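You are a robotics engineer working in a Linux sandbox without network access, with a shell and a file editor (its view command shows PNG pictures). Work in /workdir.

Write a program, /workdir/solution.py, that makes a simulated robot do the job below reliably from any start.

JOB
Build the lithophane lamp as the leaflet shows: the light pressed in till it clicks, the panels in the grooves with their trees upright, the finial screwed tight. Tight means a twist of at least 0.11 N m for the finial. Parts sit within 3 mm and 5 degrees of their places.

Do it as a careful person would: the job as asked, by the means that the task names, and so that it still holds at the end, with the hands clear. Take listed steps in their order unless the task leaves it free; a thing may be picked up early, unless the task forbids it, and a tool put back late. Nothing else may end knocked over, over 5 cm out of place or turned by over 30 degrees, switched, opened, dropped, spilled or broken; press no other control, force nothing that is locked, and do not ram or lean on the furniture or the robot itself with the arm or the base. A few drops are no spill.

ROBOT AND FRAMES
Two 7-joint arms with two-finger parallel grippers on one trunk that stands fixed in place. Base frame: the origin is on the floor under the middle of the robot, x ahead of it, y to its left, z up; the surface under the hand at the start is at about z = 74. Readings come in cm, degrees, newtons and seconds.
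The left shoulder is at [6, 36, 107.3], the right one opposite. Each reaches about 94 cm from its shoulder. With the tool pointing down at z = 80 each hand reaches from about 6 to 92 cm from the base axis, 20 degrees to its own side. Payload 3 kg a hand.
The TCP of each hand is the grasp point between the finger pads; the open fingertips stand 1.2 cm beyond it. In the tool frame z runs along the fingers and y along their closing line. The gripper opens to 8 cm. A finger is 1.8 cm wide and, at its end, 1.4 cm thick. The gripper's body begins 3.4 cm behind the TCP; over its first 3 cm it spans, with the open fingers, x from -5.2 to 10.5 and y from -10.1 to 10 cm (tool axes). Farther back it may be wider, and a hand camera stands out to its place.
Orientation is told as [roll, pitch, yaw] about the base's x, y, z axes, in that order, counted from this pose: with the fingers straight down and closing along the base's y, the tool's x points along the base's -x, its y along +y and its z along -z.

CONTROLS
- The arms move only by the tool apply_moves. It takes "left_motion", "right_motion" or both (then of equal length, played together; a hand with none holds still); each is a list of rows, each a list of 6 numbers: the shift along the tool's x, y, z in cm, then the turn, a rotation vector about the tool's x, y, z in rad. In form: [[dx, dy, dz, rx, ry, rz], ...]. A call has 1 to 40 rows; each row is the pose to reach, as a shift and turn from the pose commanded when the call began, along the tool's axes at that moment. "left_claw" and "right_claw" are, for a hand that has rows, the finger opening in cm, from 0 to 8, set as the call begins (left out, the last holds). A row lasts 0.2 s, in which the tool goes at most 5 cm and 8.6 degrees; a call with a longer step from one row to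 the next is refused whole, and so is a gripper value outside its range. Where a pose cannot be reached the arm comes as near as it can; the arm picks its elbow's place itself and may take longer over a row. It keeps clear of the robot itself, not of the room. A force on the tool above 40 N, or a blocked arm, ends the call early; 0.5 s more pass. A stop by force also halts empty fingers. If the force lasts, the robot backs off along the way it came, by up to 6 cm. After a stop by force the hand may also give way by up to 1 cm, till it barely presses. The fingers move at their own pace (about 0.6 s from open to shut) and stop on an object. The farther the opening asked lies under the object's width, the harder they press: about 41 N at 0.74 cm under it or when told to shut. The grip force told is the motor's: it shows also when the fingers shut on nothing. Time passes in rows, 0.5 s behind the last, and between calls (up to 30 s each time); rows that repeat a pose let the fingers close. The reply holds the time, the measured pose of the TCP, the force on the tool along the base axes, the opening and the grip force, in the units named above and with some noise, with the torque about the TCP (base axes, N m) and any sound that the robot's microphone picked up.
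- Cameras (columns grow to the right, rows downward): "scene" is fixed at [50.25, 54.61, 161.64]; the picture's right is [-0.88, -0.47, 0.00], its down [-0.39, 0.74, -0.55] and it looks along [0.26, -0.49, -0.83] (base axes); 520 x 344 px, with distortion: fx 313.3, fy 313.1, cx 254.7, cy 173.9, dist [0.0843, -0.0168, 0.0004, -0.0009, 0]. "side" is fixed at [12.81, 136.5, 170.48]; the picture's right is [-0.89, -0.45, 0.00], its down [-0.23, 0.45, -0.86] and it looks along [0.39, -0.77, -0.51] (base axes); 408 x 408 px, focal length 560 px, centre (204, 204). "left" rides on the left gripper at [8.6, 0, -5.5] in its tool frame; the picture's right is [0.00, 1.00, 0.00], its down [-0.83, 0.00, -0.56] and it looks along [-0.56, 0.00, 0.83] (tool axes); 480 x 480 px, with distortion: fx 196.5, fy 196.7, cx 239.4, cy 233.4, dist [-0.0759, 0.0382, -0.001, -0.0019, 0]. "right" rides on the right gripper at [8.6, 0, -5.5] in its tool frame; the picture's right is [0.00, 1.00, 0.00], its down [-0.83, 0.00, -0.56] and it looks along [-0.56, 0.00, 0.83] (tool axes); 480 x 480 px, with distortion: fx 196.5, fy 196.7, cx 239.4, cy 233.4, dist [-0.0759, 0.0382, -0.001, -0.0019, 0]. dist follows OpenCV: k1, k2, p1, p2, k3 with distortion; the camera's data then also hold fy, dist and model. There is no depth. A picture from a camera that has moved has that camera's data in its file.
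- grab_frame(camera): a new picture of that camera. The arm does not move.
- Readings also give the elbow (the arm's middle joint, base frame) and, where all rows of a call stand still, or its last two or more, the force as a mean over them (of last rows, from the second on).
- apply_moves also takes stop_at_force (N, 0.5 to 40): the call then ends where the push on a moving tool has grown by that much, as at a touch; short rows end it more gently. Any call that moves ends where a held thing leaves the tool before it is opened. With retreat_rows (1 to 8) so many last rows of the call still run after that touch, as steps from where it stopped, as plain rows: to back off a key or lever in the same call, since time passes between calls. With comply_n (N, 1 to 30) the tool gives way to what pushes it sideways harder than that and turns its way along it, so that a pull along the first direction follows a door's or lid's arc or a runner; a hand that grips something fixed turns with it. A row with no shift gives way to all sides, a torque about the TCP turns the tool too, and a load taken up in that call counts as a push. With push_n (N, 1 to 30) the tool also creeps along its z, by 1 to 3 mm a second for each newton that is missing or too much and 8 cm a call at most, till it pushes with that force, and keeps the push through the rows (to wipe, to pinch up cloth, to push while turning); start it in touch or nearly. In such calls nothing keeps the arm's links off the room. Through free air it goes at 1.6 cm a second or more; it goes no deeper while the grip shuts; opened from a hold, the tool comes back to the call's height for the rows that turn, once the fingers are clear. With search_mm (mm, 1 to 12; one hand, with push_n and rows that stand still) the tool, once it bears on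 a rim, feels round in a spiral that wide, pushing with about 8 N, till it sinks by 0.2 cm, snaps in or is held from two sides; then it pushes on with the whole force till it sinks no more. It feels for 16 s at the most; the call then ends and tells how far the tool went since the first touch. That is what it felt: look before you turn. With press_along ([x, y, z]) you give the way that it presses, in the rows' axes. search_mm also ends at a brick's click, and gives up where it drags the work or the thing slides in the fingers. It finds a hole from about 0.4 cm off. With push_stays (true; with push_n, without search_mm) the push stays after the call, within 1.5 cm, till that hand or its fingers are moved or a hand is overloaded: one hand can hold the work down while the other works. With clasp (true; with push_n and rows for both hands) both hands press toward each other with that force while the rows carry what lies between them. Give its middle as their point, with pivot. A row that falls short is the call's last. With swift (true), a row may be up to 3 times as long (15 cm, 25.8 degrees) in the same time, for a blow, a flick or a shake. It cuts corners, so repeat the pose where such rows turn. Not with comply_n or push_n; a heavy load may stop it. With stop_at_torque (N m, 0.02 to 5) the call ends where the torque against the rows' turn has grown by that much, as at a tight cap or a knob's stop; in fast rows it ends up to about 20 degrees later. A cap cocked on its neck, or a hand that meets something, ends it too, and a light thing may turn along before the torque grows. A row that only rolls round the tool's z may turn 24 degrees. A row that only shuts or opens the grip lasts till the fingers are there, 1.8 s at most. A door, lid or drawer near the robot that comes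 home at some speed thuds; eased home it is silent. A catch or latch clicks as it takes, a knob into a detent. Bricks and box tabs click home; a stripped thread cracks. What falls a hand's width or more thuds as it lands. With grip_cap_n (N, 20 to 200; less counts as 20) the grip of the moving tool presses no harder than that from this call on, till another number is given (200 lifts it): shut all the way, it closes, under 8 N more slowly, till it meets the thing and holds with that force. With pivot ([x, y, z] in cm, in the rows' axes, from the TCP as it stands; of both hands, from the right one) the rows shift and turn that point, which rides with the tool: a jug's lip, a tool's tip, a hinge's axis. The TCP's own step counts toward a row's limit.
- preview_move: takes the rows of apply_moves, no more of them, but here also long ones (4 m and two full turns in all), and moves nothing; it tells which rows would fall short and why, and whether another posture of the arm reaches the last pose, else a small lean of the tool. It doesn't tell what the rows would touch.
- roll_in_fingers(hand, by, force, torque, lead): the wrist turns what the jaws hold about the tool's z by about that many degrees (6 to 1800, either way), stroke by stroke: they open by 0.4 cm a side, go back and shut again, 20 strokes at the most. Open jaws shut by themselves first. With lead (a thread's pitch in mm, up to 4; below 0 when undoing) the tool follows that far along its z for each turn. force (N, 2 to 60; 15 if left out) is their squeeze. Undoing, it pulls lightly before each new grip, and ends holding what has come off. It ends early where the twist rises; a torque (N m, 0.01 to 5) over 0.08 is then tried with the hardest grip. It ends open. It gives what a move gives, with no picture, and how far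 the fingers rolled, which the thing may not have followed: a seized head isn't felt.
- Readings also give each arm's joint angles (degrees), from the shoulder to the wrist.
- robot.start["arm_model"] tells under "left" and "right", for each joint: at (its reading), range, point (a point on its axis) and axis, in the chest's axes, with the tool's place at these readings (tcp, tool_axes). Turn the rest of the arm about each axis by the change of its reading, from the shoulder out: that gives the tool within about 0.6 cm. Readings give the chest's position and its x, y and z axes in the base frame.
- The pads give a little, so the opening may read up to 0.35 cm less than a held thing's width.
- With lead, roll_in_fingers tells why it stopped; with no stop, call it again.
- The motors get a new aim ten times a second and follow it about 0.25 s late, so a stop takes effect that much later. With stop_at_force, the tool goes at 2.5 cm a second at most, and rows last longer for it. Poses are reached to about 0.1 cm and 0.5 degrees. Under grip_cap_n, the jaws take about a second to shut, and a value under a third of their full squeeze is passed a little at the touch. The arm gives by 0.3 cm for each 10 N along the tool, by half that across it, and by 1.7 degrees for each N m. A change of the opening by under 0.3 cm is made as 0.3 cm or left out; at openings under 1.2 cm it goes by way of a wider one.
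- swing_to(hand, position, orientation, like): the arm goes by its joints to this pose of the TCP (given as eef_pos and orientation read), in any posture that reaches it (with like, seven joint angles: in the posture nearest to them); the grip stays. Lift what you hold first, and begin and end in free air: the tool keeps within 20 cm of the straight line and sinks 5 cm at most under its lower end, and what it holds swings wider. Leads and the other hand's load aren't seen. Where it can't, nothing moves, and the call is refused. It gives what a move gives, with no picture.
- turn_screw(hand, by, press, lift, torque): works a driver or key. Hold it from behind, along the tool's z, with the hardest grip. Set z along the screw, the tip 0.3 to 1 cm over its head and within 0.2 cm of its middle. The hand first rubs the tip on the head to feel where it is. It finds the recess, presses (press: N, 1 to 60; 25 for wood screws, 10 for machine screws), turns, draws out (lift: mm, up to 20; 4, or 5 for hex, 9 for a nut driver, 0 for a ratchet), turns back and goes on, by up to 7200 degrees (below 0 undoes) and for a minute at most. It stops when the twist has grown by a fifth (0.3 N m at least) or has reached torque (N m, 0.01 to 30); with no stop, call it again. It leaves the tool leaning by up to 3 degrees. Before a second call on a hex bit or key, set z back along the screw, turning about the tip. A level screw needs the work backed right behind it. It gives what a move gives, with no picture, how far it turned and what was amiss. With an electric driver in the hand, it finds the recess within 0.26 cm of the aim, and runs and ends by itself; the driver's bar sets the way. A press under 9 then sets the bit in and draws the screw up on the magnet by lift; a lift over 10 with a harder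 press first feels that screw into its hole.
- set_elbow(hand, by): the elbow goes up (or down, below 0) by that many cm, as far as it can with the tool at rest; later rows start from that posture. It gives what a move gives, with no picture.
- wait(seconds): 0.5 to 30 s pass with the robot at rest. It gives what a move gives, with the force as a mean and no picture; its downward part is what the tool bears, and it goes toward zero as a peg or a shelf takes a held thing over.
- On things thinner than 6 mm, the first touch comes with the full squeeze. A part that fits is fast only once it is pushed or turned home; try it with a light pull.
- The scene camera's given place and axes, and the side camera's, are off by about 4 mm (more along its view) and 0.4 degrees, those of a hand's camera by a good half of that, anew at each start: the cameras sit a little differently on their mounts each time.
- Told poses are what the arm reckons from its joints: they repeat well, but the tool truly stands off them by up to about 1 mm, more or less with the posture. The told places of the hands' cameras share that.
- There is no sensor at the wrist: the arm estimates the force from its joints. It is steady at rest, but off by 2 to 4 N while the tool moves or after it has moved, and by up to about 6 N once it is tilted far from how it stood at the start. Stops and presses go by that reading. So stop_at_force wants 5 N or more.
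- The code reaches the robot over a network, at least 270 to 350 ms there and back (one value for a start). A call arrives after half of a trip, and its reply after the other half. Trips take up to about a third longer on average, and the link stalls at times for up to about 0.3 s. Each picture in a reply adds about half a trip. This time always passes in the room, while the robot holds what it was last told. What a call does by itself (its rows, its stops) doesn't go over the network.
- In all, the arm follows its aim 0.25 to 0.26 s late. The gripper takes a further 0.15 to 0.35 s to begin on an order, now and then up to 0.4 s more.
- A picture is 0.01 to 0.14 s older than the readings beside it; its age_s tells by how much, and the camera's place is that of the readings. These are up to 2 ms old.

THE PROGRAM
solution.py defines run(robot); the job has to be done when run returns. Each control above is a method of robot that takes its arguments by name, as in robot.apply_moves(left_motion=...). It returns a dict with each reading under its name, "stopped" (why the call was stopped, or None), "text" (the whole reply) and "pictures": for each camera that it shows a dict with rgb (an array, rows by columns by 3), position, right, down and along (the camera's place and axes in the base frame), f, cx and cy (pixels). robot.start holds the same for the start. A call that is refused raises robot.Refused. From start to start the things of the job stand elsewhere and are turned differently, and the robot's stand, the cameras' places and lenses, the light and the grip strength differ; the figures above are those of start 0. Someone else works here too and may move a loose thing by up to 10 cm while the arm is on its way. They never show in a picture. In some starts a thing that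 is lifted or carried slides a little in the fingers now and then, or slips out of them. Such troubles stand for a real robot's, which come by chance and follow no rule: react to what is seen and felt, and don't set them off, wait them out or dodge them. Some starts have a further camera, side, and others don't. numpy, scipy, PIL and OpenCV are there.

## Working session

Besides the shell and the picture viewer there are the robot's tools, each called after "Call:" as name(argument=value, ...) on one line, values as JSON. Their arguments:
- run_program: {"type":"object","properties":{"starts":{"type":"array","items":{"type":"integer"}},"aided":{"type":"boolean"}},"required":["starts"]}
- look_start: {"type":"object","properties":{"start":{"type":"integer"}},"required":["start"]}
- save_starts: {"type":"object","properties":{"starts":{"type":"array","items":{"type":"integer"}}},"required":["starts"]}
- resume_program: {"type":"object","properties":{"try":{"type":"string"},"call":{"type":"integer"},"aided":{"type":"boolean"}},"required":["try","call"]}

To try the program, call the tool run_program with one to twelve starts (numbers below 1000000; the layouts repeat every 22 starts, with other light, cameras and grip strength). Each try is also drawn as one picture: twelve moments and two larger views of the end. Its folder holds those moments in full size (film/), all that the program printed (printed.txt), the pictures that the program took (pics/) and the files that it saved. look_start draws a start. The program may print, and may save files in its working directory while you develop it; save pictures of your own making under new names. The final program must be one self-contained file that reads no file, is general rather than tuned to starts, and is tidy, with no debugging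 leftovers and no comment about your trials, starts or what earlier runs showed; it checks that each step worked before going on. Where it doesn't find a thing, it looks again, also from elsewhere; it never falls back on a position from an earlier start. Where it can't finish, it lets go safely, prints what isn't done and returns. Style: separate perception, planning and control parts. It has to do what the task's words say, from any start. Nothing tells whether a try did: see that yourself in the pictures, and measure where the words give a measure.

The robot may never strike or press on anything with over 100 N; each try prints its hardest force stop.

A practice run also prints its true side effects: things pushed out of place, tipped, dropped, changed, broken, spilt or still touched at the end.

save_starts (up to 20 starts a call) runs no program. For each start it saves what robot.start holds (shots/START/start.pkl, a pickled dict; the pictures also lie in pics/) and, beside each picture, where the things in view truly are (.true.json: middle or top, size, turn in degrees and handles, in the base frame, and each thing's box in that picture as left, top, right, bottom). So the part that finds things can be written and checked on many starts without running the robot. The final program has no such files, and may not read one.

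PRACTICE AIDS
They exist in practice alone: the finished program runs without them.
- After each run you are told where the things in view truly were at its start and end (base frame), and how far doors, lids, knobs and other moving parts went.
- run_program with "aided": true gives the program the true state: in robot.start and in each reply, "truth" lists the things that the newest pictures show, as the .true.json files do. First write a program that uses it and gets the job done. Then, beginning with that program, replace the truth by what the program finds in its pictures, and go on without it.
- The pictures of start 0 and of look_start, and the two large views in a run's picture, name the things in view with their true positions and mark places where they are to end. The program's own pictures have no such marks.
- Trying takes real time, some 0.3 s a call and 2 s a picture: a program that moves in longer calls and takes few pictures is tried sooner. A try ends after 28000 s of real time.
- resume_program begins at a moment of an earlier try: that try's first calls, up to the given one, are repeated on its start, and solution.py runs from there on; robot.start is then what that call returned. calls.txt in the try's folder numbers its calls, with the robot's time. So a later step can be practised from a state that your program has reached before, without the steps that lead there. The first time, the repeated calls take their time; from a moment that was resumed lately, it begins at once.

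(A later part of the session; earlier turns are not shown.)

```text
   T lamp roof [59.1, 2.9, 86.9] -99.0 0 [84.5, 89.2]
finial held since 312.6 now 319.9 slide [ 0.01  0.02 -0.09] tilt 0 gap 2.36

start 6: the program ran to its end; ended at 318 s after 168 calls; force stops 0; side effects: lamp finial is still touched; picture: runs/013_start6/film.png
truly, at the start (base frame, cm): lamp base middle [80.5, 12.5, 75.2], turned -64.0 degrees; grooved post middle [75.7, -19.5, 79.6], turned -90.0 degrees; picture panel middle [73.3, -9.0, 78.6], turned -90.0 degrees; grooved post middle [84.1, -19.5, 79.6], turned -90.0 degrees; picture panel middle [77.7, -9.0, 78.6], turned -90.0 degrees; grooved post middle [75.6, -27.5, 79.6], turned -90.0 degrees; picture panel middle [82.1, -9.0, 78.6], turned -90.0 degrees; grooved post middle [84.0, -27.5, 79.6], turned -90.0 degrees; picture panel middle [86.5, -9.1, 78.6], turned -90.0 degrees; lamp roof middle [81.4, 43.5, 76.9], turned -88.0 degrees; puck light middle [86.3, 28.7, 75.6], turned -88.0 degrees; finial middle [77.3, 28.4, 76.1], turned -88.0 degrees; lamp panel board middle [79.9, -17.5, 75.2], turned -90.0 degrees; orange t-shirt middle [81.1, -47.2, 77.6], its own corners (two of the hem, then the upper outer ends) [[81.5, -55.1, 74.5], [80.7, -47.9, 74.5], [90.9, -42.3, 74.5], [73.4, -52.7, 74.5]], the middle of its top edge [83.3, -38.8, 74.9], 21% lying open; laundry bin middle [82.0, -47.5, 78.2], turned 0.0 degrees; lamp roof board middle [81.5, 37.5, 74.3], turned -88.0 degrees
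truly, at the end (base frame, cm): lamp base middle [59.0, 3.1, 75.2], turned -89.0 degrees; grooved post middle [63.0, -0.8, 80.2], turned -89.0 degrees; picture panel middle [63.0, 3.2, 80.4], turned -89.0 degrees; grooved post middle [55.0, -0.9, 80.2], turned -89.0 degrees; picture panel middle [58.9, 7.1, 80.4], turned 1.0 degrees; grooved post middle [62.9, 7.2, 80.2], turned -89.0 degrees; picture panel middle [59.0, -0.9, 80.4], turned 1.0 degrees; grooved post middle [54.9, 7.1, 80.2], turned -89.0 degrees; picture panel middle [54.9, 3.1, 80.4], turned -89.0 degrees; lamp roof middle [58.8, 3.2, 86.9], turned -89.0 degrees; puck light middle [59.0, 3.1, 76.2], turned -94.0 degrees; finial middle [59.0, 3.1, 91.9], turned -90.0 degrees; lamp panel board middle [79.9, -17.5, 75.2], turned -90.0 degrees; orange t-shirt middle [81.1, -47.2, 77.6], its own corners (two of the hem, then the upper outer ends) [[81.5, -55.1, 74.5], [80.7, -47.9, 74.5], [90.9, -42.3, 74.5], [73.4, -52.7, 74.5]], the middle of its top edge [83.3, -38.8, 74.9], 21% lying open; laundry bin middle [82.0, -47.5, 78.2], turned 0.0 degrees; lamp leaflet middle [102.8, 7.7, 87.3], turned -90.0 degrees
puck light held since 9.6 now 13.7 slide [-0.02  0.03  0.04] tilt 0 gap 4.42
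   left 33.7 [80.5 12.5 77.2] [80.52 12.43 78.61] None snap False
   T lamp base [59.0, 3.1, 75.2] -89.0 0 [74.0, 76.4]
   T puck light [59.0, 3.1, 76.2] -94.0 0 [75.2, 77.2]
grooved post held since 64.8 now 72.9 slide [-0.05  0.08  0.01] tilt 0 gap 1.8
grooved post held since 91.0 now 98.0 slide [-0.01 -0.07 -0.01] tilt 0 gap 1.8
   right 103.0 [63.1 -0.9 83.9] [63.15 -0.82 84.23] stopped in row 10 (right hand): the force on the tool changed by as much as was asked; the commanded pose now  None False
grooved post held since 116.0 now 124.6 slide [-0.07  0.06  0.05] tilt 0 gap 1.8
   right 129.6 [54.9  7.1 83.9] [54.9   7.05 84.12] stopped in row 10 (right hand): the force on the tool changed by as much as was asked; the commanded pose now  None False
grooved post held since 142.6 now 150.4 slide [-0.01  0.01  0.  ] tilt 0 gap 1.8
   right 155.3 [55.  -1.  83.9] [55.09 -0.99 84.2 ] stopped in row 10 (right hand): the force on the tool changed by as much as was asked; the commanded pose now  None False
picture panel held since 167.3 now 173.2 slide [-0.02 -0.02  0.04] tilt 0 gap 7.05
picture panel held since 192.8 now 200.0 slide [-0.02 -0.08  0.72] tilt 0 gap 7.03
picture panel held since 221.3 now 228.8 slide [-0.01  0.03  0.04] tilt 0 gap 7.05
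picture panel held since 250.1 now 257.1 slide [0.25 0.02 0.59] tilt 0 gap 7.03
   T grooved post [63.0, -0.8, 80.2] -89.0 0 [75.2, 85.2]
   T picture panel [63.0, 3.2, 80.4] -89.0 0 [76.4, 84.4]
   T grooved post [55.0, -1.0, 80.2] -89.0 0 [75.2, 85.2]
   T picture panel [58.8, 7.1, 80.4] 1.0 0 [76.4, 84.4]
   T grooved post [62.9, 7.2, 80.2] -89.0 0 [75.2, 85.2]
   T picture panel [59.1, -0.9, 80.4] 1.0 0 [76.4, 84.4]
   T grooved post [54.9, 7.1, 80.2] -89.0 0 [75.2, 85.2]
   T picture panel [54.9, 3.0, 80.4] -89.0 0 [76.4, 84.4]
lamp roof held since 282.8 now 290.8 slide [0.05 0.07 0.4 ] tilt 0 gap 2.55
   left 294.3 [59.   3.1 87.5] [58.97  3.2  88.78] stopped in row 9 (left hand): the force on the tool changed by as much as was asked; the commanded pose now li None False
   T lamp roof [58.8, 3.2, 86.9] -89.0 0 [84.5, 89.2]
finial held since 309.6 now 316.9 slide [-0.    0.04  0.08] tilt 0 gap 2.42

start 7: the program ran to its end; ended at 323 s after 168 calls; force stops 1, the hardest at 56 N; side effects: lamp finial is still touched; picture: runs/013_start7/film.png
truly, at the start (base frame, cm): lamp base middle [78.6, 8.9, 75.2], turned -87.0 degrees; grooved post middle [73.9, -16.8, 79.6], turned -96.0 degrees; picture panel middle [72.6, -6.1, 78.6], turned -96.0 degrees; grooved post middle [82.2, -17.8, 79.6], turned -96.0 degrees; picture panel middle [77.0, -6.6, 78.6], turned -96.0 degrees; grooved post middle [73.0, -24.8, 79.6], turned -96.0 degrees; picture panel middle [81.4, -7.1, 78.6], turned -96.0 degrees; grooved post middle [81.3, -25.7, 79.6], turned -96.0 degrees; picture panel middle [85.8, -7.6, 78.6], turned -96.0 degrees; lamp roof middle [80.7, 42.2, 76.9], turned -83.0 degrees; puck light middle [87.1, 27.9, 75.6], turned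 -83.0 degrees; finial middle [78.2, 26.8, 76.1], turned -83.0 degrees; lamp panel board middle [78.3, -15.3, 75.2], turned -96.0 degrees
truly, at the end (base frame, cm): lamp base middle [59.1, 3.0, 75.2], turned -90.0 degrees; grooved post middle [63.1, -1.0, 80.2], turned -91.0 degrees; picture panel middle [63.2, 2.9, 80.4], turned -91.0 degrees; grooved post middle [55.1, -1.0, 80.2], turned -90.0 degrees; picture panel middle [59.2, 6.9, 80.4], turned -1.0 degrees; grooved post middle [63.2, 6.9, 80.2], turned -91.0 degrees; picture panel middle [59.2, -1.0, 80.4], turned 0.0 degrees; grooved post middle [55.2, 7.0, 80.2], turned -90.0 degrees; picture panel middle [55.2, 3.0, 80.4], turned -90.0 degrees; lamp roof middle [59.2, 2.9, 86.9], turned -90.0 degrees; puck light middle [59.1, 3.0, 76.2], turned -91.0 degrees; finial middle [59.1, 3.0, 92.2], turned -90.0 degrees; lamp panel board middle [78.3, -15.4, 75.2], turned -96.0 degrees; orange t-shirt middle [81.1, -47.2, 77.6], its own corners (two of the hem, then the upper outer ends) [[81.6, -55.1, 74.5], [80.7, -47.9, 74.5], [90.9, -42.2, 74.5], [73.4, -52.6, 74.5]], the middle of its top edge [83.4, -38.8, 74.9], 21% lying open; laundry bin middle [82.0, -47.5, 78.2], turned 0.0 degrees; lamp roof board middle [81.5, 36.3, 74.3], turned -83.0 degrees
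ide [-0.07  0.09  0.  ] tilt 0 gap 4.41
   left 34.9 [78.6  8.9 77.2] [78.6   8.84 78.63] stopped in row 40 (left hand): the force on the tool changed by as much as was asked; the commanded pose now l snap False
   left 40.1 [78.6  8.9 77.8] [78.49  8.96 77.81] stopped in row 2 (left hand): the force on the tool passed its limit at 56 N (the readings are from after the  None False
   T lamp base [59.1, 2.9, 75.2] -90.0 0 [74.0, 76.4]
   T puck light [59.1, 2.9, 76.2] -91.0 0 [75.2, 77.2]
grooved post held since 66.5 now 74.5 slide [ 0.01 -0.06 -0.05] tilt 0 gap 1.8
   right 79.8 [63.2  7.  83.9] [63.21  7.03 84.21] stopped in row 10 (right hand): the force on the tool changed by as much as was asked; the commanded pose now  None False
grooved post held since 92.7 now 99.7 slide [ 0.03 -0.02 -0.07] tilt 0 gap 1.8
   right 104.9 [63.2 -1.  83.9] [63.21 -0.96 84.22] stopped in row 10 (right hand): the force on the tool changed by as much as was asked; the commanded pose now  None False
grooved post held since 117.7 now 126.0 slide [-0.06  0.05 -0.03] tilt 0 gap 1.8
grooved post held since 144.1 now 151.8 slide [ 0.   -0.08 -0.03] tilt 0 gap 1.8
   right 156.9 [55.  -1.  83.9] [55.02 -0.96 84.1 ] stopped in row 10 (right hand): the force on the tool changed by as much as was asked; the commanded pose now  None False
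picture panel held since 169.4 now 175.2 slide [0.01 0.03 0.03] tilt 0 gap 7.02
picture panel held since 195.3 now 202.8 slide [0.06 0.06 0.  ] tilt 0 gap 7.1
picture panel held since 224.9 now 232.5 slide [ 0.03  0.04 -0.05] tilt 0 gap 7.1
picture panel held since 254.5 now 261.4 slide [-0.   -0.   -0.03] tilt 0 gap 7.05
   T grooved post [63.1, -1.0, 80.2] -91.0 0 [75.2, 85.2]
   T picture panel [63.2, 2.9, 80.4] -91.0 0 [76.4, 84.4]
   T grooved post [55.1, -1.0, 80.2] -91.0 0 [75.2, 85.2]
   T picture panel [59.2, 6.9, 80.4] -1.0 0 [76.4, 84.4]
   T grooved post [63.2, 6.9, 80.2] -91.0 0 [75.2, 85.2]
   T picture panel [59.1, -1.0, 80.4] 0.0 0 [76.4, 84.4]
   T grooved post [55.2, 7.0, 80.2] -90.0 0 [75.2, 85.2]
   T picture panel [55.2, 3.0, 80.4] -90.0 0 [76.4, 84.4]
lamp roof held since 287.5 now 295.4 slide [-0.07 -0.   -0.02] tilt 0 gap 2.55
   left 299.1 [59.1  3.  87.5] [59.14  2.85 88.34] stopped in row 9 (left hand): the force on the tool changed by as much as was asked; the commanded pose now li None False
   T lamp roof [59.2, 2.9, 86.9] -90.0 0 [84.5, 89.2]
finial held since 314.3 now 321.6 slide [-0.   -0.07 -0.02] tilt 0 gap 2.41

start 8: the program ran to its end; ended at 315 s after 168 calls; force stops 2, the hardest at 40 N; side effects: lamp finial is still touched; picture: runs/013_start8/film.png
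truly, at the start (base frame, cm): lamp base middle [79.2, 11.4, 75.2], turned -75.0 degrees; grooved post middle [76.1, -20.1, 79.6], turned -89.0 degrees; picture panel middle [73.5, -9.7, 78.6], turned -89.0 degrees; grooved post middle [84.5, -20.0, 79.6], turned -89.0 degrees; picture panel middle [77.9, -9.6, 78.6], turned -89.0 degrees; grooved post middle [76.3, -28.1, 79.6], turned -89.0 degrees; picture panel middle [82.3, -9.5, 78.6], turned -89.0 degrees; grooved post middle [84.7, -28.0, 79.6], turned -89.0 degrees; picture panel middle [86.7, -9.4, 78.6], turned -89.0 degrees; lamp roof middle [82.3, 41.9, 76.9], turned -94.0 degrees; puck light middle [85.8, 26.6, 75.6], turned -94.0 degrees; finial middle [76.8, 27.2, 76.1], turned -94.0 degrees; lamp panel board middle [80.3, -18.1, 75.2], turned -89.0 degrees; lamp roof board middle [81.9, 35.9, 74.3], turned -94.0 degrees; orange t-shirt middle [81.1, -47.2, 77.6], its own corners (two of the hem, then the upper outer ends) [[81.6, -55.1, 74.5], [80.7, -47.9, 74.5], [90.9, -42.2, 74.5], [73.4, -52.6, 74.5]], the middle of its top edge [83.4, -38.8, 74.9], 21% lying open; laundry bin middle [82.0, -47.5, 78.2], turned 0.0 degrees
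truly, at the end (base frame, cm): lamp base middle [59.1, 2.9, 75.2], turned -89.0 degrees; grooved post middle [63.1, 6.9, 80.2], turned -89.0 degrees; grooved post middle [55.1, 6.8, 80.2], turned -89.0 degrees; grooved post middle [63.2, -1.1, 80.2], turned -89.0 degrees; picture panel middle [59.3, -1.2, 80.4], turned 1.0 degrees; grooved post middle [55.2, -1.2, 80.2], turned -90.0 degrees; picture panel middle [55.2, 2.8, 80.4], turned -89.0 degrees; lamp roof middle [59.2, 2.8, 86.9], turned -89.0 degrees; puck light middle [59.1, 2.9, 76.2], turned -89.0 degrees; finial middle [59.0, 2.9, 92.0], turned -90.0 degrees; lamp panel board middle [80.2, -18.0, 75.2], turned -89.0 degrees; orange t-shirt middle [81.1, -47.2, 77.6], its own corners (two of the hem, then the upper outer ends) [[81.6, -55.1, 74.5], [80.7, -47.9, 74.5], [90.9, -42.2, 74.5], [73.4, -52.6, 74.5]], the middle of its top edge [83.4, -38.8, 74.9], 21% lying open; laundry bin middle [82.0, -47.5, 78.2], turned 0.0 degrees; lamp roof board middle [81.9, 35.9, 74.3], turned -94.0 degrees
e commanded pose now l snap False
   left 36.7 [79.2 11.4 77.8] [79.08 11.38 77.83] stopped in row 2 (left hand): the force on the tool passed its limit at 40 N (the readings are from after the  None False
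   T lamp base [59.1, 2.9, 75.2] -90.0 0 [74.0, 76.4]
   T puck light [59.1, 2.9, 76.2] -89.0 0 [75.2, 77.2]
grooved post held since 62.4 now 69.9 slide [-0.02 -0.04  0.06] tilt 0 gap 1.8
   right 75.0 [63.1  7.  83.9] [63.08  6.98 84.18] stopped in row 10 (right hand): the force on the tool changed by as much as was asked; the commanded pose now  None False
grooved post held since 88.0 now 95.5 slide [ 0.11  0.02 -0.02] tilt 0 gap 1.8
   right 100.5 [63.3 -1.  83.9] [63.28 -1.03 84.18] stopped in row 10 (right hand): the force on the tool changed by as much as was asked; the commanded pose now  None False
grooved post held since 113.4 now 121.6 slide [-0.02 -0.01  0.01] tilt 0 gap 1.8
   right 126.7 [55.1  7.  83.9] [55.12  6.95 84.23] stopped in row 10 (right hand): the force on the tool changed by as much as was asked; the commanded pose now  None False
grooved post held since 140.1 now 148.3 slide [-0.01 -0.03  0.02] tilt 0 gap 1.8
   right 153.3 [55.2 -1.2 83.9] [55.25 -1.18 84.18] stopped in row 10 (right hand): the force on the tool changed by as much as was asked; the commanded pose now  None False
picture panel held since 165.6 now 171.4 slide [-0.01  0.01  0.04] tilt 0 gap 7.04
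picture panel held since 191.3 now 198.5 slide [-0.05 -0.13  0.01] tilt 0 gap 7.04
picture panel held since 219.8 now 227.1 slide [0.06 0.04 0.04] tilt 0 gap 7.04
picture panel held since 248.1 now 255.1 slide [ 0.   -0.04 -0.02] tilt 0 gap 7.04
   T grooved post [63.1, 7.0, 80.2] -89.0 0 [75.2, 85.2]
   T picture panel [63.2, 2.9, 80.4] -89.0 0 [76.4, 84.4]
   T grooved post [55.1, 6.8, 80.2] -89.0 0 [75.2, 85.2]
   T picture panel [59.1, 6.8, 80.4] 1.0 0 [76.4, 84.4]
   T grooved post [63.2, -1.1, 80.2] -89.0 0 [75.2, 85.2]
   T picture panel [59.3, -1.2, 80.4] 1.0 0 [76.4, 84.4]
   T grooved post [55.2, -1.2, 80.2] -90.0 0 [75.2, 85.2]
   T picture panel [55.2, 2.8, 80.4] -89.0 0 [76.4, 84.4]
lamp roof held since 280.4 now 288.5 slide [-0.01  0.12 -0.01] tilt 0 gap 2.55
   left 292.1 [59.2  2.9 87.5] [59.19  2.79 88.33] stopped in row 9 (left hand): the force on the tool changed by as much as was asked; the commanded pose now li None False
   T lamp roof [59.2, 2.8, 86.9] -89.0 0 [84.5, 89.2]
finial held since 306.9 now 314.1 slide [ 0.04  0.02 -0.01] tilt 0 gap 2.41

start 9: the program ran to its end; ended at 323 s after 168 calls; force stops 0; side effects: lamp finial is still touched; picture: runs/013_start9/film.png
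truly, at the start (base frame, cm): lamp base middle [81.7, 10.6, 75.2], turned -59.0 degrees; grooved post middle [76.0, -17.8, 79.6], turned -93.0 degrees; picture panel middle [74.1, -7.3, 78.6], turned -93.0 degrees; grooved post middle [84.4, -18.2, 79.6], turned -93.0 degrees; picture panel middle [78.5, -7.4, 78.6], turned -93.0 degrees; grooved post middle [75.7, -25.8, 79.6], turned -93.0 degrees; picture panel middle [82.9, -7.6, 78.6], turned -93.0 degrees; grooved post middle [84.1, -26.2, 79.6], turned -93.0 degrees; picture panel middle [87.3, -7.8, 78.6], turned -93.0 degrees; lamp roof middle [79.9, 42.5, 76.9], turned -92.0 degrees; puck light middle [84.0, 27.4, 75.6], turned -92.0 degrees; finial middle [75.0, 27.7, 76.1], turned -92.0 degrees; lamp panel board middle [80.3, -16.0, 75.2], turned -93.0 degrees
truly, at the end (base frame, cm): lamp base middle [59.0, 3.0, 75.2], turned -90.0 degrees; grooved post middle [63.1, -1.0, 80.2], turned -90.0 degrees; picture panel middle [63.1, 3.0, 80.4], turned -90.0 degrees; grooved post middle [55.1, -1.0, 80.2], turned -90.0 degrees; picture panel middle [59.1, 7.0, 80.4], turned 0.0 degrees; grooved post middle [63.1, 7.0, 80.2], turned -90.0 degrees; picture panel middle [59.0, -1.0, 80.4], turned 0.0 degrees; grooved post middle [55.0, 7.0, 80.2], turned -90.0 degrees; picture panel middle [55.1, 3.0, 80.4], turned -90.0 degrees; lamp roof middle [59.0, 3.0, 86.8], turned -90.0 degrees; puck light middle [59.0, 3.0, 76.2], turned -90.0 degrees; finial middle [58.9, 3.0, 92.1], turned -89.0 degrees; lamp panel board middle [80.3, -16.0, 75.2], turned -93.0 degrees; orange t-shirt middle [81.1, -47.2, 77.6], its own corners (two of the hem, then the upper outer ends) [[81.6, -55.1, 74.5], [80.7, -47.9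, 74.5], [90.9, -42.2, 74.5], [73.4, -52.6, 74.5]], the middle of its top edge [83.4, -38.8, 74.9], 21% lying open; laundry bin middle [82.0, -47.5, 78.2], turned 0.0 degrees; lamp roof board middle [79.7, 36.5, 74.3], turned -92.0 degrees
[81.77 10.66 77.84] stopped in row 10 (left hand): the force on the tool changed by as much as was asked; the commanded pose now l None False
   left 34.9 [81.7 10.6 77.2] [81.71 10.58 78.62] None snap False
   T lamp base [59.0, 3.0, 75.2] -90.0 0 [74.0, 76.4]
   T puck light [59.0, 3.0, 76.2] -89.0 0 [75.2, 77.2]
grooved post held since 67.5 now 75.3 slide [ 0.05 -0.06 -0.03] tilt 0 gap 1.81
   right 80.4 [63.1  7.1 83.9] [63.05  7.05 84.18] stopped in row 10 (right hand): the force on the tool changed by as much as was asked; the commanded pose now  None False
grooved post held since 92.9 now 100.0 slide [0.02 0.04 0.  ] tilt 1 gap 1.81
   right 105.1 [62.9 -1.1 83.9] [62.97 -1.03 84.2 ] stopped in row 10 (right hand): the force on the tool changed by as much as was asked; the commanded pose now  None False
grooved post held since 118.3 now 126.8 slide [ 0.06  0.01 -0.02] tilt 0 gap 1.81
   right 132.1 [55.   7.  83.9] [55.04  7.04 84.2 ] stopped in row 10 (right hand): the force on the tool changed by as much as was asked; the commanded pose now  None False
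grooved post held since 145.5 now 153.6 slide [ 0.06 -0.08 -0.03] tilt 0 gap 1.81
   right 158.7 [55.  -1.  83.9] [55.   -1.01 84.23] stopped in row 10 (right hand): the force on the tool changed by as much as was asked; the commanded pose now  None False
picture panel held since 171.1 now 177.1 slide [ 0.03 -0.03 -0.04] tilt 0 gap 7.02
picture panel held since 197.3 now 204.7 slide [-0.01  0.05 -0.03] tilt 0 gap 7.02
picture panel held since 226.8 now 234.3 slide [0.03 0.01 0.02] tilt 0 gap 7.02
picture panel held since 255.8 now 262.9 slide [0.16 0.04 0.41] tilt 0 gap 7.02
   T grooved post [63.1, -1.0, 80.2] -90.0 0 [75.2, 85.2]
   T picture panel [63.1, 3.0, 80.4] -90.0 0 [76.4, 84.4]
   T grooved post [55.1, -1.0, 80.2] -90.0 0 [75.2, 85.2]
   T picture panel [59.1, 7.0, 80.4] 0.0 0 [76.4, 84.4]
   T grooved post [63.1, 7.0, 80.2] -90.0 0 [75.2, 85.2]
   T picture panel [59.0, -1.0, 80.4] 0.0 0 [76.4, 84.4]
   T grooved post [55.0, 7.0, 80.2] -90.0 0 [75.2, 85.2]
   T picture panel [55.1, 3.0, 80.4] -90.0 0 [76.4, 84.4]
lamp roof held since 288.6 now 296.6 slide [-0.06 -0.    0.01] tilt 0 gap 2.54
   left 300.2 [59.   3.  87.5] [58.99  2.98 88.39] stopped in row 9 (left hand): the force on the tool changed by as much as was asked; the commanded pose now li None False
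   T lamp roof [59.0, 3.0, 86.8] -90.0 0 [84.5, 89.2]
finial held since 315.2 now 322.3 slide [-0.01  0.03  0.01] tilt 0 gap 2.4

start 10: the program ran to its end; ended at 321 s after 165 calls; force stops 1, the hardest at 42 N; side effects: lamp finial is still touched; picture: runs/013_start10/film.png
truly, at the start (base frame, cm): lamp base middle [79.6, 11.5, 75.2], turned -98.0 degrees; grooved post middle [74.6, -18.0, 79.6], turned -94.0 degrees; picture panel middle [72.9, -7.4, 78.6], turned -94.0 degrees; grooved post middle [83.0, -18.6, 79.6], turned -94.0 degrees; picture panel middle [77.3, -7.7, 78.6], turned -94.0 degrees; grooved post middle [74.1, -26.0, 79.6], turned -94.0 degrees; picture panel middle [81.7, -7.9, 78.6], turned -94.0 degrees; grooved post middle [82.4, -26.5, 79.6], turned -94.0 degrees; picture panel middle [86.1, -8.2, 78.6], turned -94.0 degrees; lamp roof middle [83.1, 41.2, 76.9], turned -89.0 degrees; puck light middle [87.8, 26.3, 75.6], turned -89.0 degrees; finial middle [78.8, 26.1, 76.1], turned -89.0 degrees; lamp panel board middle [78.9, -16.3, 75.2], turned -94.0 degrees; orange t-shirt middle [81.1, -47.2, 77.6], its own corners (two of the hem, then the upper outer ends) [[81.6, -55.1, 74.5], [80.7, -47.9, 74.5], [90.9, -42.2, 74.5], [73.4, -52.6, 74.5]], the middle of its top edge [83.4, -38.8, 74.9], 21% lying open
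truly, at the end (base frame, cm): lamp base middle [59.2, 3.2, 75.2], turned -90.0 degrees; grooved post middle [74.6, -18.0, 79.6], turned -95.0 degrees; picture panel middle [61.9, 2.2, 77.2], turned -8.0 degrees; grooved post middle [55.2, -1.3, 80.3], turned -90.0 degrees; picture panel middle [59.2, 7.2, 80.4], turned 0.0 degrees; grooved post middle [63.2, 7.2, 80.2], turned -90.0 degrees; picture panel middle [49.9, 3.8, 75.6], turned 30.0 degrees; grooved post middle [55.2, 7.2, 80.2], turned -90.0 degrees; picture panel middle [46.0, 3.2, 74.2], turned 11.0 degrees; lamp roof middle [59.4, 1.8, 87.1], turned -90.0 degrees; puck light middle [59.2, 3.2, 76.2], turned -90.0 degrees; finial middle [59.2, 3.3, 92.2], turned -90.0 degrees; lamp panel board middle [78.9, -16.3, 75.2], turned -94.0 degrees; orange t-shirt middle [81.1, -47.2, 77.6], its own corners (two of the hem, then the upper outer ends) [[81.6, -55.1, 74.5], [80.7, -47.9, 74.5], [90.9, -42.2, 74.5], [73.4, -52.6, 74.5]], the middle of its top edge [83.4, -38.8, 74.9], 21% lying open; laundry bin middle [82.0, -47.5, 78.2], turned 0.0 degrees; lamp roof board middle [83.2, 35.2, 74.3], turned -89.0 degrees
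  7.2 83.9] [63.25  7.24 84.19] stopped in row 10 (right hand): the force on the tool changed by as much as was asked; the commanded pose now  None False
   right 95.1 [ 74.6 -18.   96. ] [ 74.58 -18.    90.55] stopped in row 4 (right hand): the held thing left the tool; the commanded pose is now the measured one None False
grooved post held since 93.5 now 99.9 slide [0.09 8.06 2.19] tilt 0 gap 0.0
LOST
   T grooved post [74.6, -18.0, 79.6] -95.0 0 [74.6, 84.6]
   T grooved post [83.0, -18.6, 79.6] -94.0 0 [74.6, 84.6]
   T grooved post [63.2, 7.2, 80.2] -90.0 0 [75.2, 85.2]
   T grooved post [82.4, -26.5, 79.6] -94.0 0 [74.6, 84.6]
grooved post held since 112.4 now 121.0 slide [-0.07 -0.01 -0.03] tilt 0 gap 1.79
   right 126.3 [55.1  7.2 83.9] [55.2   7.24 84.22] stopped in row 10 (right hand): the force on the tool changed by as much as was asked; the commanded pose now  None False
grooved post held since 140.2 now 148.5 slide [ 0.02 -0.   -0.04] tilt 0 gap 1.79
   right 153.7 [55.2 -0.8 83.9] [55.28 -0.79 84.24] stopped in row 10 (right hand): the force on the tool changed by as much as was asked; the commanded pose now  None False
picture panel held since 166.4 now 172.3 slide [0.03 0.04 0.07] tilt 0 gap 7.04
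picture panel held since 193.0 now 200.6 slide [-0.01  0.01 -0.04] tilt 0 gap 7.04
picture panel held since 222.8 now 230.3 slide [0.   0.05 0.01] tilt 0 gap 7.06
picture panel held since 252.6 now 259.6 slide [ 0.03  0.06 -0.02] tilt 0 gap 7.06
   right 267.3 [55.3  3.4 86.9] [55.34  3.28 87.95] stopped in row 10 (right hand): the force on the tool changed by as much as was asked; the commanded pose now  None False
   T grooved post [74.6, -18.0, 79.6] -95.0 0 [74.6, 84.6]
   T picture panel [61.9, 2.2, 77.3] -8.0 86 [76.4, 78.1]
   T grooved post [55.2, -1.3, 80.3] -90.0 7 [75.2, 85.3]
   T picture panel [59.2, 8.0, 80.4] -1.0 10 [76.4, 84.3]
   T grooved post [63.2, 8.0, 80.4] -90.0 10 [75.3, 85.5]
   T picture panel [54.6, 3.5, 78.7] -2.0 62 [75.7, 81.7]
   T grooved post [55.1, 8.0, 80.4] -90.0 11 [75.3, 85.5]
   T picture panel [54.2, 2.3, 83.6] -74.0 6 [79.3, 88.0]
lamp roof held since 286.0 now 293.9 slide [-0.05  0.04  0.05] tilt 0 gap 2.55
   left 297.3 [59.2  3.2 87.5] [59.4   3.3  89.09] stopped in row 7 (left hand): the force on the tool changed by as much as was asked; the commanded pose now li None False
   T lamp roof [59.4, 1.8, 87.1] -90.0 7 [83.9, 90.4]
finial held since 312.3 now 319.8 slide [-0.03  0.01  0.01] tilt 0 gap 2.42
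```

```bash
cd /workdir && ls && ls dev runs && cat solution.py && cat dev/cam.py dev/show.py dev/lay.py
```

```text
dev
pics
runs
shots
solution.py
start0
view
dev:
cam.py
explib.py
lay.py
sheet.py
show.py

runs:
002_start1
004_start0
005_start0
006_start0
007_start0
008_start0
009_start0
010_start0
011_start0
012_start0
013_start1
013_start10
013_start2
013_start3
013_start4
013_start5
013_start6
013_start7
013_start8
013_start9
import numpy as np, cv2, pickle
from scipy.spatial.transform import Rotation as Rot
R0=np.diag([-1.,1,-1])
def ori(r=0,p=0,y=0): return Rot.from_euler('xyz',[r,p,y],degrees=True).as_matrix()@R0
CAM_T=np.array([8.6,0,-5.5]); CAM_ALONG=np.array([-0.5623,0,0.8269])
class Arm:
    def __init__(s,robot,h,st): s.r=robot; s.h=h; s.st=st; s.cp=s.p; s.cR=s.R
    @property
    def last(s): return s.st['last']
    @property
    def p(s): return np.array(s.last[s.h+'_eef_pos'])
    @property
    def R(s): return ori(*s.last[s.h+'_orientation'])
    def rows(s,p,R,step=4,turn=7,hold=1):
        d=s.cR.T@(np.array(p,float)-s.cp); rv=Rot.from_matrix(s.cR.T@R).as_rotvec()
        n=int(max(1,np.ceil(np.linalg.norm(d)/step),np.ceil(np.degrees(np.linalg.norm(rv))/turn)))
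        rows=[list(map(float,np.r_[d,rv]*(k+1)/n)) for k in range(n)]
        return rows+[rows[-1]]*hold
    def send(s,rows,claw=None,**kw):
        a={s.h+'_motion':rows}
        if claw is not None: a[s.h+'_claw']=claw
        o=s.r.apply_moves(**a,**kw); s.st['last']=o
        s.cp=s.cp+s.cR@np.array(rows[-1][:3]); s.cR=s.cR@Rot.from_rotvec(rows[-1][3:]).as_matrix()
        if o['stopped'] or np.linalg.norm(s.cp-s.p)>0.25: s.cp=s.p; s.cR=s.R
        return o
    def go(s,p,R=None,claw=None,step=4,turn=7,hold=1,**kw):
        R=s.R if R is None else R
        o=s.send(s.rows(p,R,step,turn,hold)[:40],claw,**kw)
        if o["stopped"] or o.get("heard") or "reach" in o["text"]: print("  ",s.h,o["time_s"],np.round(p,1),s.p,o["stopped"] and o["stopped"][:110],o.get("heard"),"reach" in o["text"])
        return o
    def grip(s,c,n=6,**kw):
        o=s.send([[0]*6]*n,c,**kw); return o
    def view(s,target,dist,pitch=0,yaw=0,name=None):
        R=ori(0,pitch,yaw); c=np.array(target)-dist*(R@CAM_ALONG)
        s.go(c-R@CAM_T,R); return s.snap(name)
    def snap(s,name=None,cam=None):
        o=s.r.grab_frame(camera=cam or s.h)
        if name: pickle.dump({'pic':o['pictures'][cam or s.h],'truth':o.get('truth'),'read':{k:v for k,v in s.last.items() if k!='pictures'}},open(name+'.pkl','wb'))
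        return o
def tool(yaw=0,tilt=0): return ori(0,-tilt,yaw)
def fine(A,p,R,n=2,**kw):
    for i in range(n): o=A.go(p,R,**kw)
    return o
def Z(z): return np.array([0,0,z])
def rz(a): return Rot.from_euler('z',a,degrees=True).as_matrix()
def extra(o):
    print('   >>',[l for l in o['text'].split('\n') if not l.startswith(('left_','right_','chest','time_s','left joints','right joints'))], o.get('left_torque'), o.get('right_torque'))
def tr(o,names=None):
    for t in o['truth']:
        if names is None or t['name'] in names: print('   T',t['name'],t['centre'],t.get('yaw'),t.get('tilt'),t.get('foot_top_z'))
def run(robot):
    st={'last':robot.start}
    L=Arm(robot,'left',st); A=Arm(robot,'right',st)
    def near(o,name,p):
        c=[t for t in o['truth'] if t['name']==name]
        if not c: return np.array(p,float),0,-1
        t=min(c,key=lambda t:np.linalg.norm(np.array(t['centre'])-p)); return np.array(t['centre']),(t['yaw']+45)%90-45,t['tilt']
    T0=robot.start['truth']
    cnt=[0]
    def snap(H,tag): cnt[0]+=1; return H.snap(f'{cnt[0]:02d}_{tag}')
    def pick(H,name,p0,tilt,dz,claw,zc):
        p,y,_=near(robot.start,name,p0); R=tool(y,tilt)
        H.go([*p[:2],max(91,H.p[2])] if H is A else p+Z(dz+9),R,claw=claw); H.go(p+Z(dz+4.5),R); o=snap(H,name.split()[-1]+'_hover')
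        p1,y,tl=near(o,name,p)
        if np.linalg.norm(p1-p)>0.3: print('MOVED',name,p,p1,y,tl,H.last['time_s']); R=tool(y,tilt); H.go(p1+Z(dz+4.5),R)
        o=H.go(p1+Z(dz),R,step=1); p2,_,_=near(o,name,p1)
        if np.linalg.norm(p2-p1)>0.3: print('MOVED LATE',name,p1,p2)
        o=H.grip(0); rel=H.R.T@(near(o,name,p1)[0]-H.p)
        H.go([*p1[:2],zc],R,step=2)
        return rel,o['time_s']
    def check(H,name,rel,tag):
        o=snap(H,name.split()[-1]+'_held'); p,y,tl=near(o,name,H.p+H.R@rel[0]); d=H.R.T@(p-H.p)-rel[0]
        print(name,'held since',rel[1],'now',H.last['time_s'],'slide',d.round(2),'tilt',tl,'gap',H.last[H.h+'_finger_gap'])
        if H.last[H.h+'_finger_gap']<0.5 or np.linalg.norm(d)>2: print('LOST'); tr(H.snap(None,'scene'),[name]); return None,None
        return o,p
    r=pick(L,'puck light',Z(0),12,1.1,7,81)
    b,by,_=near(robot.start,'lamp base',Z(0)); R=tool(by,12)
    L.go(b+Z(5),R,step=2.5); o,p=check(L,'puck light',r,'')
    if o is None: return
    b1,by,_=near(o,'lamp base',b)
    if np.linalg.norm(b1-b)>0.3: print('MOVED base',b,b1)
    b=b1; aim=L.cp+(b-p)*[1,1,0]; L.go(aim,R); L.go([*aim[:2],77.7],R,step=.3,stop_at_force=6); L.grip(6); L.go(b+Z(6),R); L.grip(0); snap(L,'puck_in')
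    L.go(b+Z(2.0),R,step=0.1,stop_at_force=28); L.go(b+Z(6),R); L.grip(6.5); L.go(b+Z(2.6),R); L.grip(0)
    W=np.array([59,3,75.2]); L.go(b+Z(2.6)+[-10,0,0],R,step=1); L.go(W+Z(2.6),tool(0,12),step=1); L.grip(8); L.go(W+Z(8),tool()); o=snap(L,'base'); tr(o,['lamp base','puck light'])
    W,wy,_=near(o,'lamp base',W); W[2]=0
    L.go([59,26,90],tool(-90,25))
    posts=sorted([np.array(t['centre']) for t in T0 if t['name']=='grooved post'],key=lambda p:p[0])
    for k,(p,s) in enumerate(zip(posts,[(1,1),(1,-1),(-1,1),(-1,-1)])):
        t=0 if k<2 else 12
        r=pick(A,'grooved post',p,t,4,4,96); S=W+rz(wy)@np.array([*s,0])*4.05; R=tool(wy,t)
        A.go(S+Z(96),R,step=3); A.go(S+Z(86.4),R,step=2); o,p=check(A,'grooved post',r,'')
        if o is None: A.go(S+Z(96),R); continue
        snap(L,'post_spot')
        W,wy,_=near(o,'lamp base',W); W[2]=0; S=W+rz(wy)@np.array([*s,0])*4.05
        aim=A.cp+(S-p)*[1,1,0]; A.go(aim,R); A.go([*aim[:2],83.9],R,step=.3,stop_at_force=6); A.grip(4); A.go(S+Z(91),R)
    pans=sorted([np.array(t['centre']) for t in T0 if t['name']=='picture panel'],key=lambda p:p[0])
    for k,(p,s,t) in enumerate(zip(pans,[(4.05,0,0),(0,4.05,90),(0,-4.05,90),(-4.05,0,0)],[0,5,15,25])):
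        r=pick(A,'picture panel',p,t,3.5,8,95); S=W+rz(wy)@np.array([*s[:2],0]); R=tool(wy+s[2],t)
        A.go(S+Z(95),R,step=3); aim=S.copy()
        for att in range(3):
            A.go(aim+Z(93.5),R,step=2); o,p=check(A,'picture panel',r,'')
            if o is None: break
            if att==0: snap(L,'panel_spot')
            ps=sorted([np.array(t['centre']) for t in o['truth'] if t['name']=='grooved post'],key=lambda p:np.linalg.norm((p-S)[:2]))[:2]
            aim=aim+((ps[0]+ps[1])/2-p)*[1,1,0]; A.go(aim+Z(93.4),R)
            if not A.go(aim+Z(91.5),R,step=0.3,stop_at_force=6)['stopped']: break
        if o is None: continue
        A.go(aim+Z(86.9),R,step=0.5,stop_at_force=6); A.grip(8); A.go(S+Z(92),R)
    tr(snap(A,'panels_in'),['picture panel','grooved post']); A.go([59,-20,88],tool(90,35))
    r=pick(L,'lamp roof',Z(0),6,1.5,6,93); R=tool(wy,6)
    L.go(W+Z(93),R,step=3); L.go(W+Z(90.3),R); o,p=check(L,'lamp roof',r,''); snap(A,'roof_spot')
    if o is None: return
    L.go(W+Z(87.5),R,step=.3,stop_at_force=6); L.grip(6); L.go(W+Z(95),R); tr(snap(L,'roof_on'),['lamp roof']); L.go([66,22,95],R)
    r=pick(L,'finial',Z(0),0,0,5,94); L.go(W+Z(94),tool(),step=3); L.go(W+Z(92),tool()); check(L,'finial',r,''); snap(A,'fin_spot')
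import numpy as np, cv2, pickle
def proj(p,P):
    M=np.array([p['right'],p['down'],p['along']]); q=(np.asarray(P,float)-p['position'])@M.T
    x,y=q[...,0]/q[...,2],q[...,1]/q[...,2]; k1,k2,p1,p2,k3=p.get('dist',np.zeros(5)); r=x*x+y*y
    g=1+r*(k1+r*(k2+r*k3))
    return np.stack([p['f']*(x*g+2*p1*x*y+p2*(r+2*x*x))+p['cx'],p.get('fy',p['f'])*(y*g+p1*(r+2*y*y)+2*p2*x*y)+p['cy']],-1)
def rect(p,c,u,v,hw,hh,s=60,gam=0.6,grid=True):
    a=(np.arange(int(2*hw*s))+.5)/s-hw; b=(np.arange(int(2*hh*s))+.5)/s-hh
    P=np.array(c)+a[None,:,None]*np.array(u)+b[:,None,None]*np.array(v)
    m=proj(p,P).astype(np.float32)
    im=cv2.remap(p['rgb'],m[...,0],m[...,1],cv2.INTER_CUBIC)
    im=(255*(im/255.)**gam).astype(np.uint8)
    if grid:
        for i in range(-int(hw),int(hw)+1):
            for j in range(-int(hh),int(hh)+1):
                cv2.circle(im,(int((i+hw)*s),int((j+hh)*s)),2 if (i or j) else 4,(0,255,0),-1)
    return im
def top(p,c,yaw,hw,s=60,**k):
    a=np.radians(yaw); return rect(p,c,[np.cos(a),np.sin(a),0],[np.sin(a),-np.cos(a),0],hw,hw,s,**k)
def ld(f): return pickle.load(open(f,'rb'))['pic']
import sys,pickle,cv2,numpy as np
def load(f):
    if f.endswith('.pkl'): return pickle.load(open(f,'rb'))['pic']['rgb']
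    return cv2.imread(f)[...,::-1]
# usage: show.py out scale cols [rot] files(with optional :x0,y0,x1,y1)
out,sc,cols=sys.argv[1],float(sys.argv[2]),int(sys.argv[3]); fs=sys.argv[4:]
rot=gam=False
while fs[0] in('rot','gam'):
    if fs[0]=='rot': rot=True
    else: gam=True
    fs=fs[1:]
ims=[]
for f in fs:
    c=None
    if ':' in f: f,c=f.split(':'); c=list(map(int,c.split(',')))
    im=load(f)
    if c: im=im[c[1]:c[3],c[0]:c[2]]
    if rot: im=im[::-1,::-1]
    if gam: im=(255*(im/255.)**0.55).astype(np.uint8)
    ims.append(cv2.resize(np.ascontiguousarray(im),None,fx=sc,fy=sc,interpolation=cv2.INTER_CUBIC))
H=max(i.shape[0] for i in ims);W=max(i.shape[1] for i in ims)
ims=[cv2.copyMakeBorder(i,0,H-i.shape[0],0,W-i.shape[1],cv2.BORDER_CONSTANT) for i in ims]
while len(ims)%cols: ims.append(np.zeros_like(ims[0]))
cv2.imwrite('/workdir/view/'+out+'.png',np.vstack([np.hstack(ims[i:i+cols]) for i in range(0,len(ims),cols)])[...,::-1])
import pickle, numpy as np, json, glob
def truth(i):
    th={}
    for f in glob.glob(f'/workdir/shots/{i}/pics/*.true.json'):
        for t in json.load(open(f))['things']:
            th[(t['name'],tuple(t.get('centre',t.get('top',[0]))))]=t
    return list(th.values())
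if __name__=='__main__':
  for i in range(26):
    T=truth(i)
    o=[]
    for n in ['lamp base','lamp panel board','lamp roof board']:
        t=[t for t in T if t['name']==n]
        o.append((t[0]['centre'][:2],t[0]['yaw']) if t else None)
    print(i,o,[(t['yaw'],t['tilt']) for t in T if t['name']=='picture panel'],set((t['yaw'],t['tilt']) for t in T if t['name']=='grooved post'), set(t['name'] for t in T)-{'lamp base','lamp panel board','lamp roof board','picture panel','grooved post','finial','puck light','lamp roof','orange t-shirt','laundry bin'})
```

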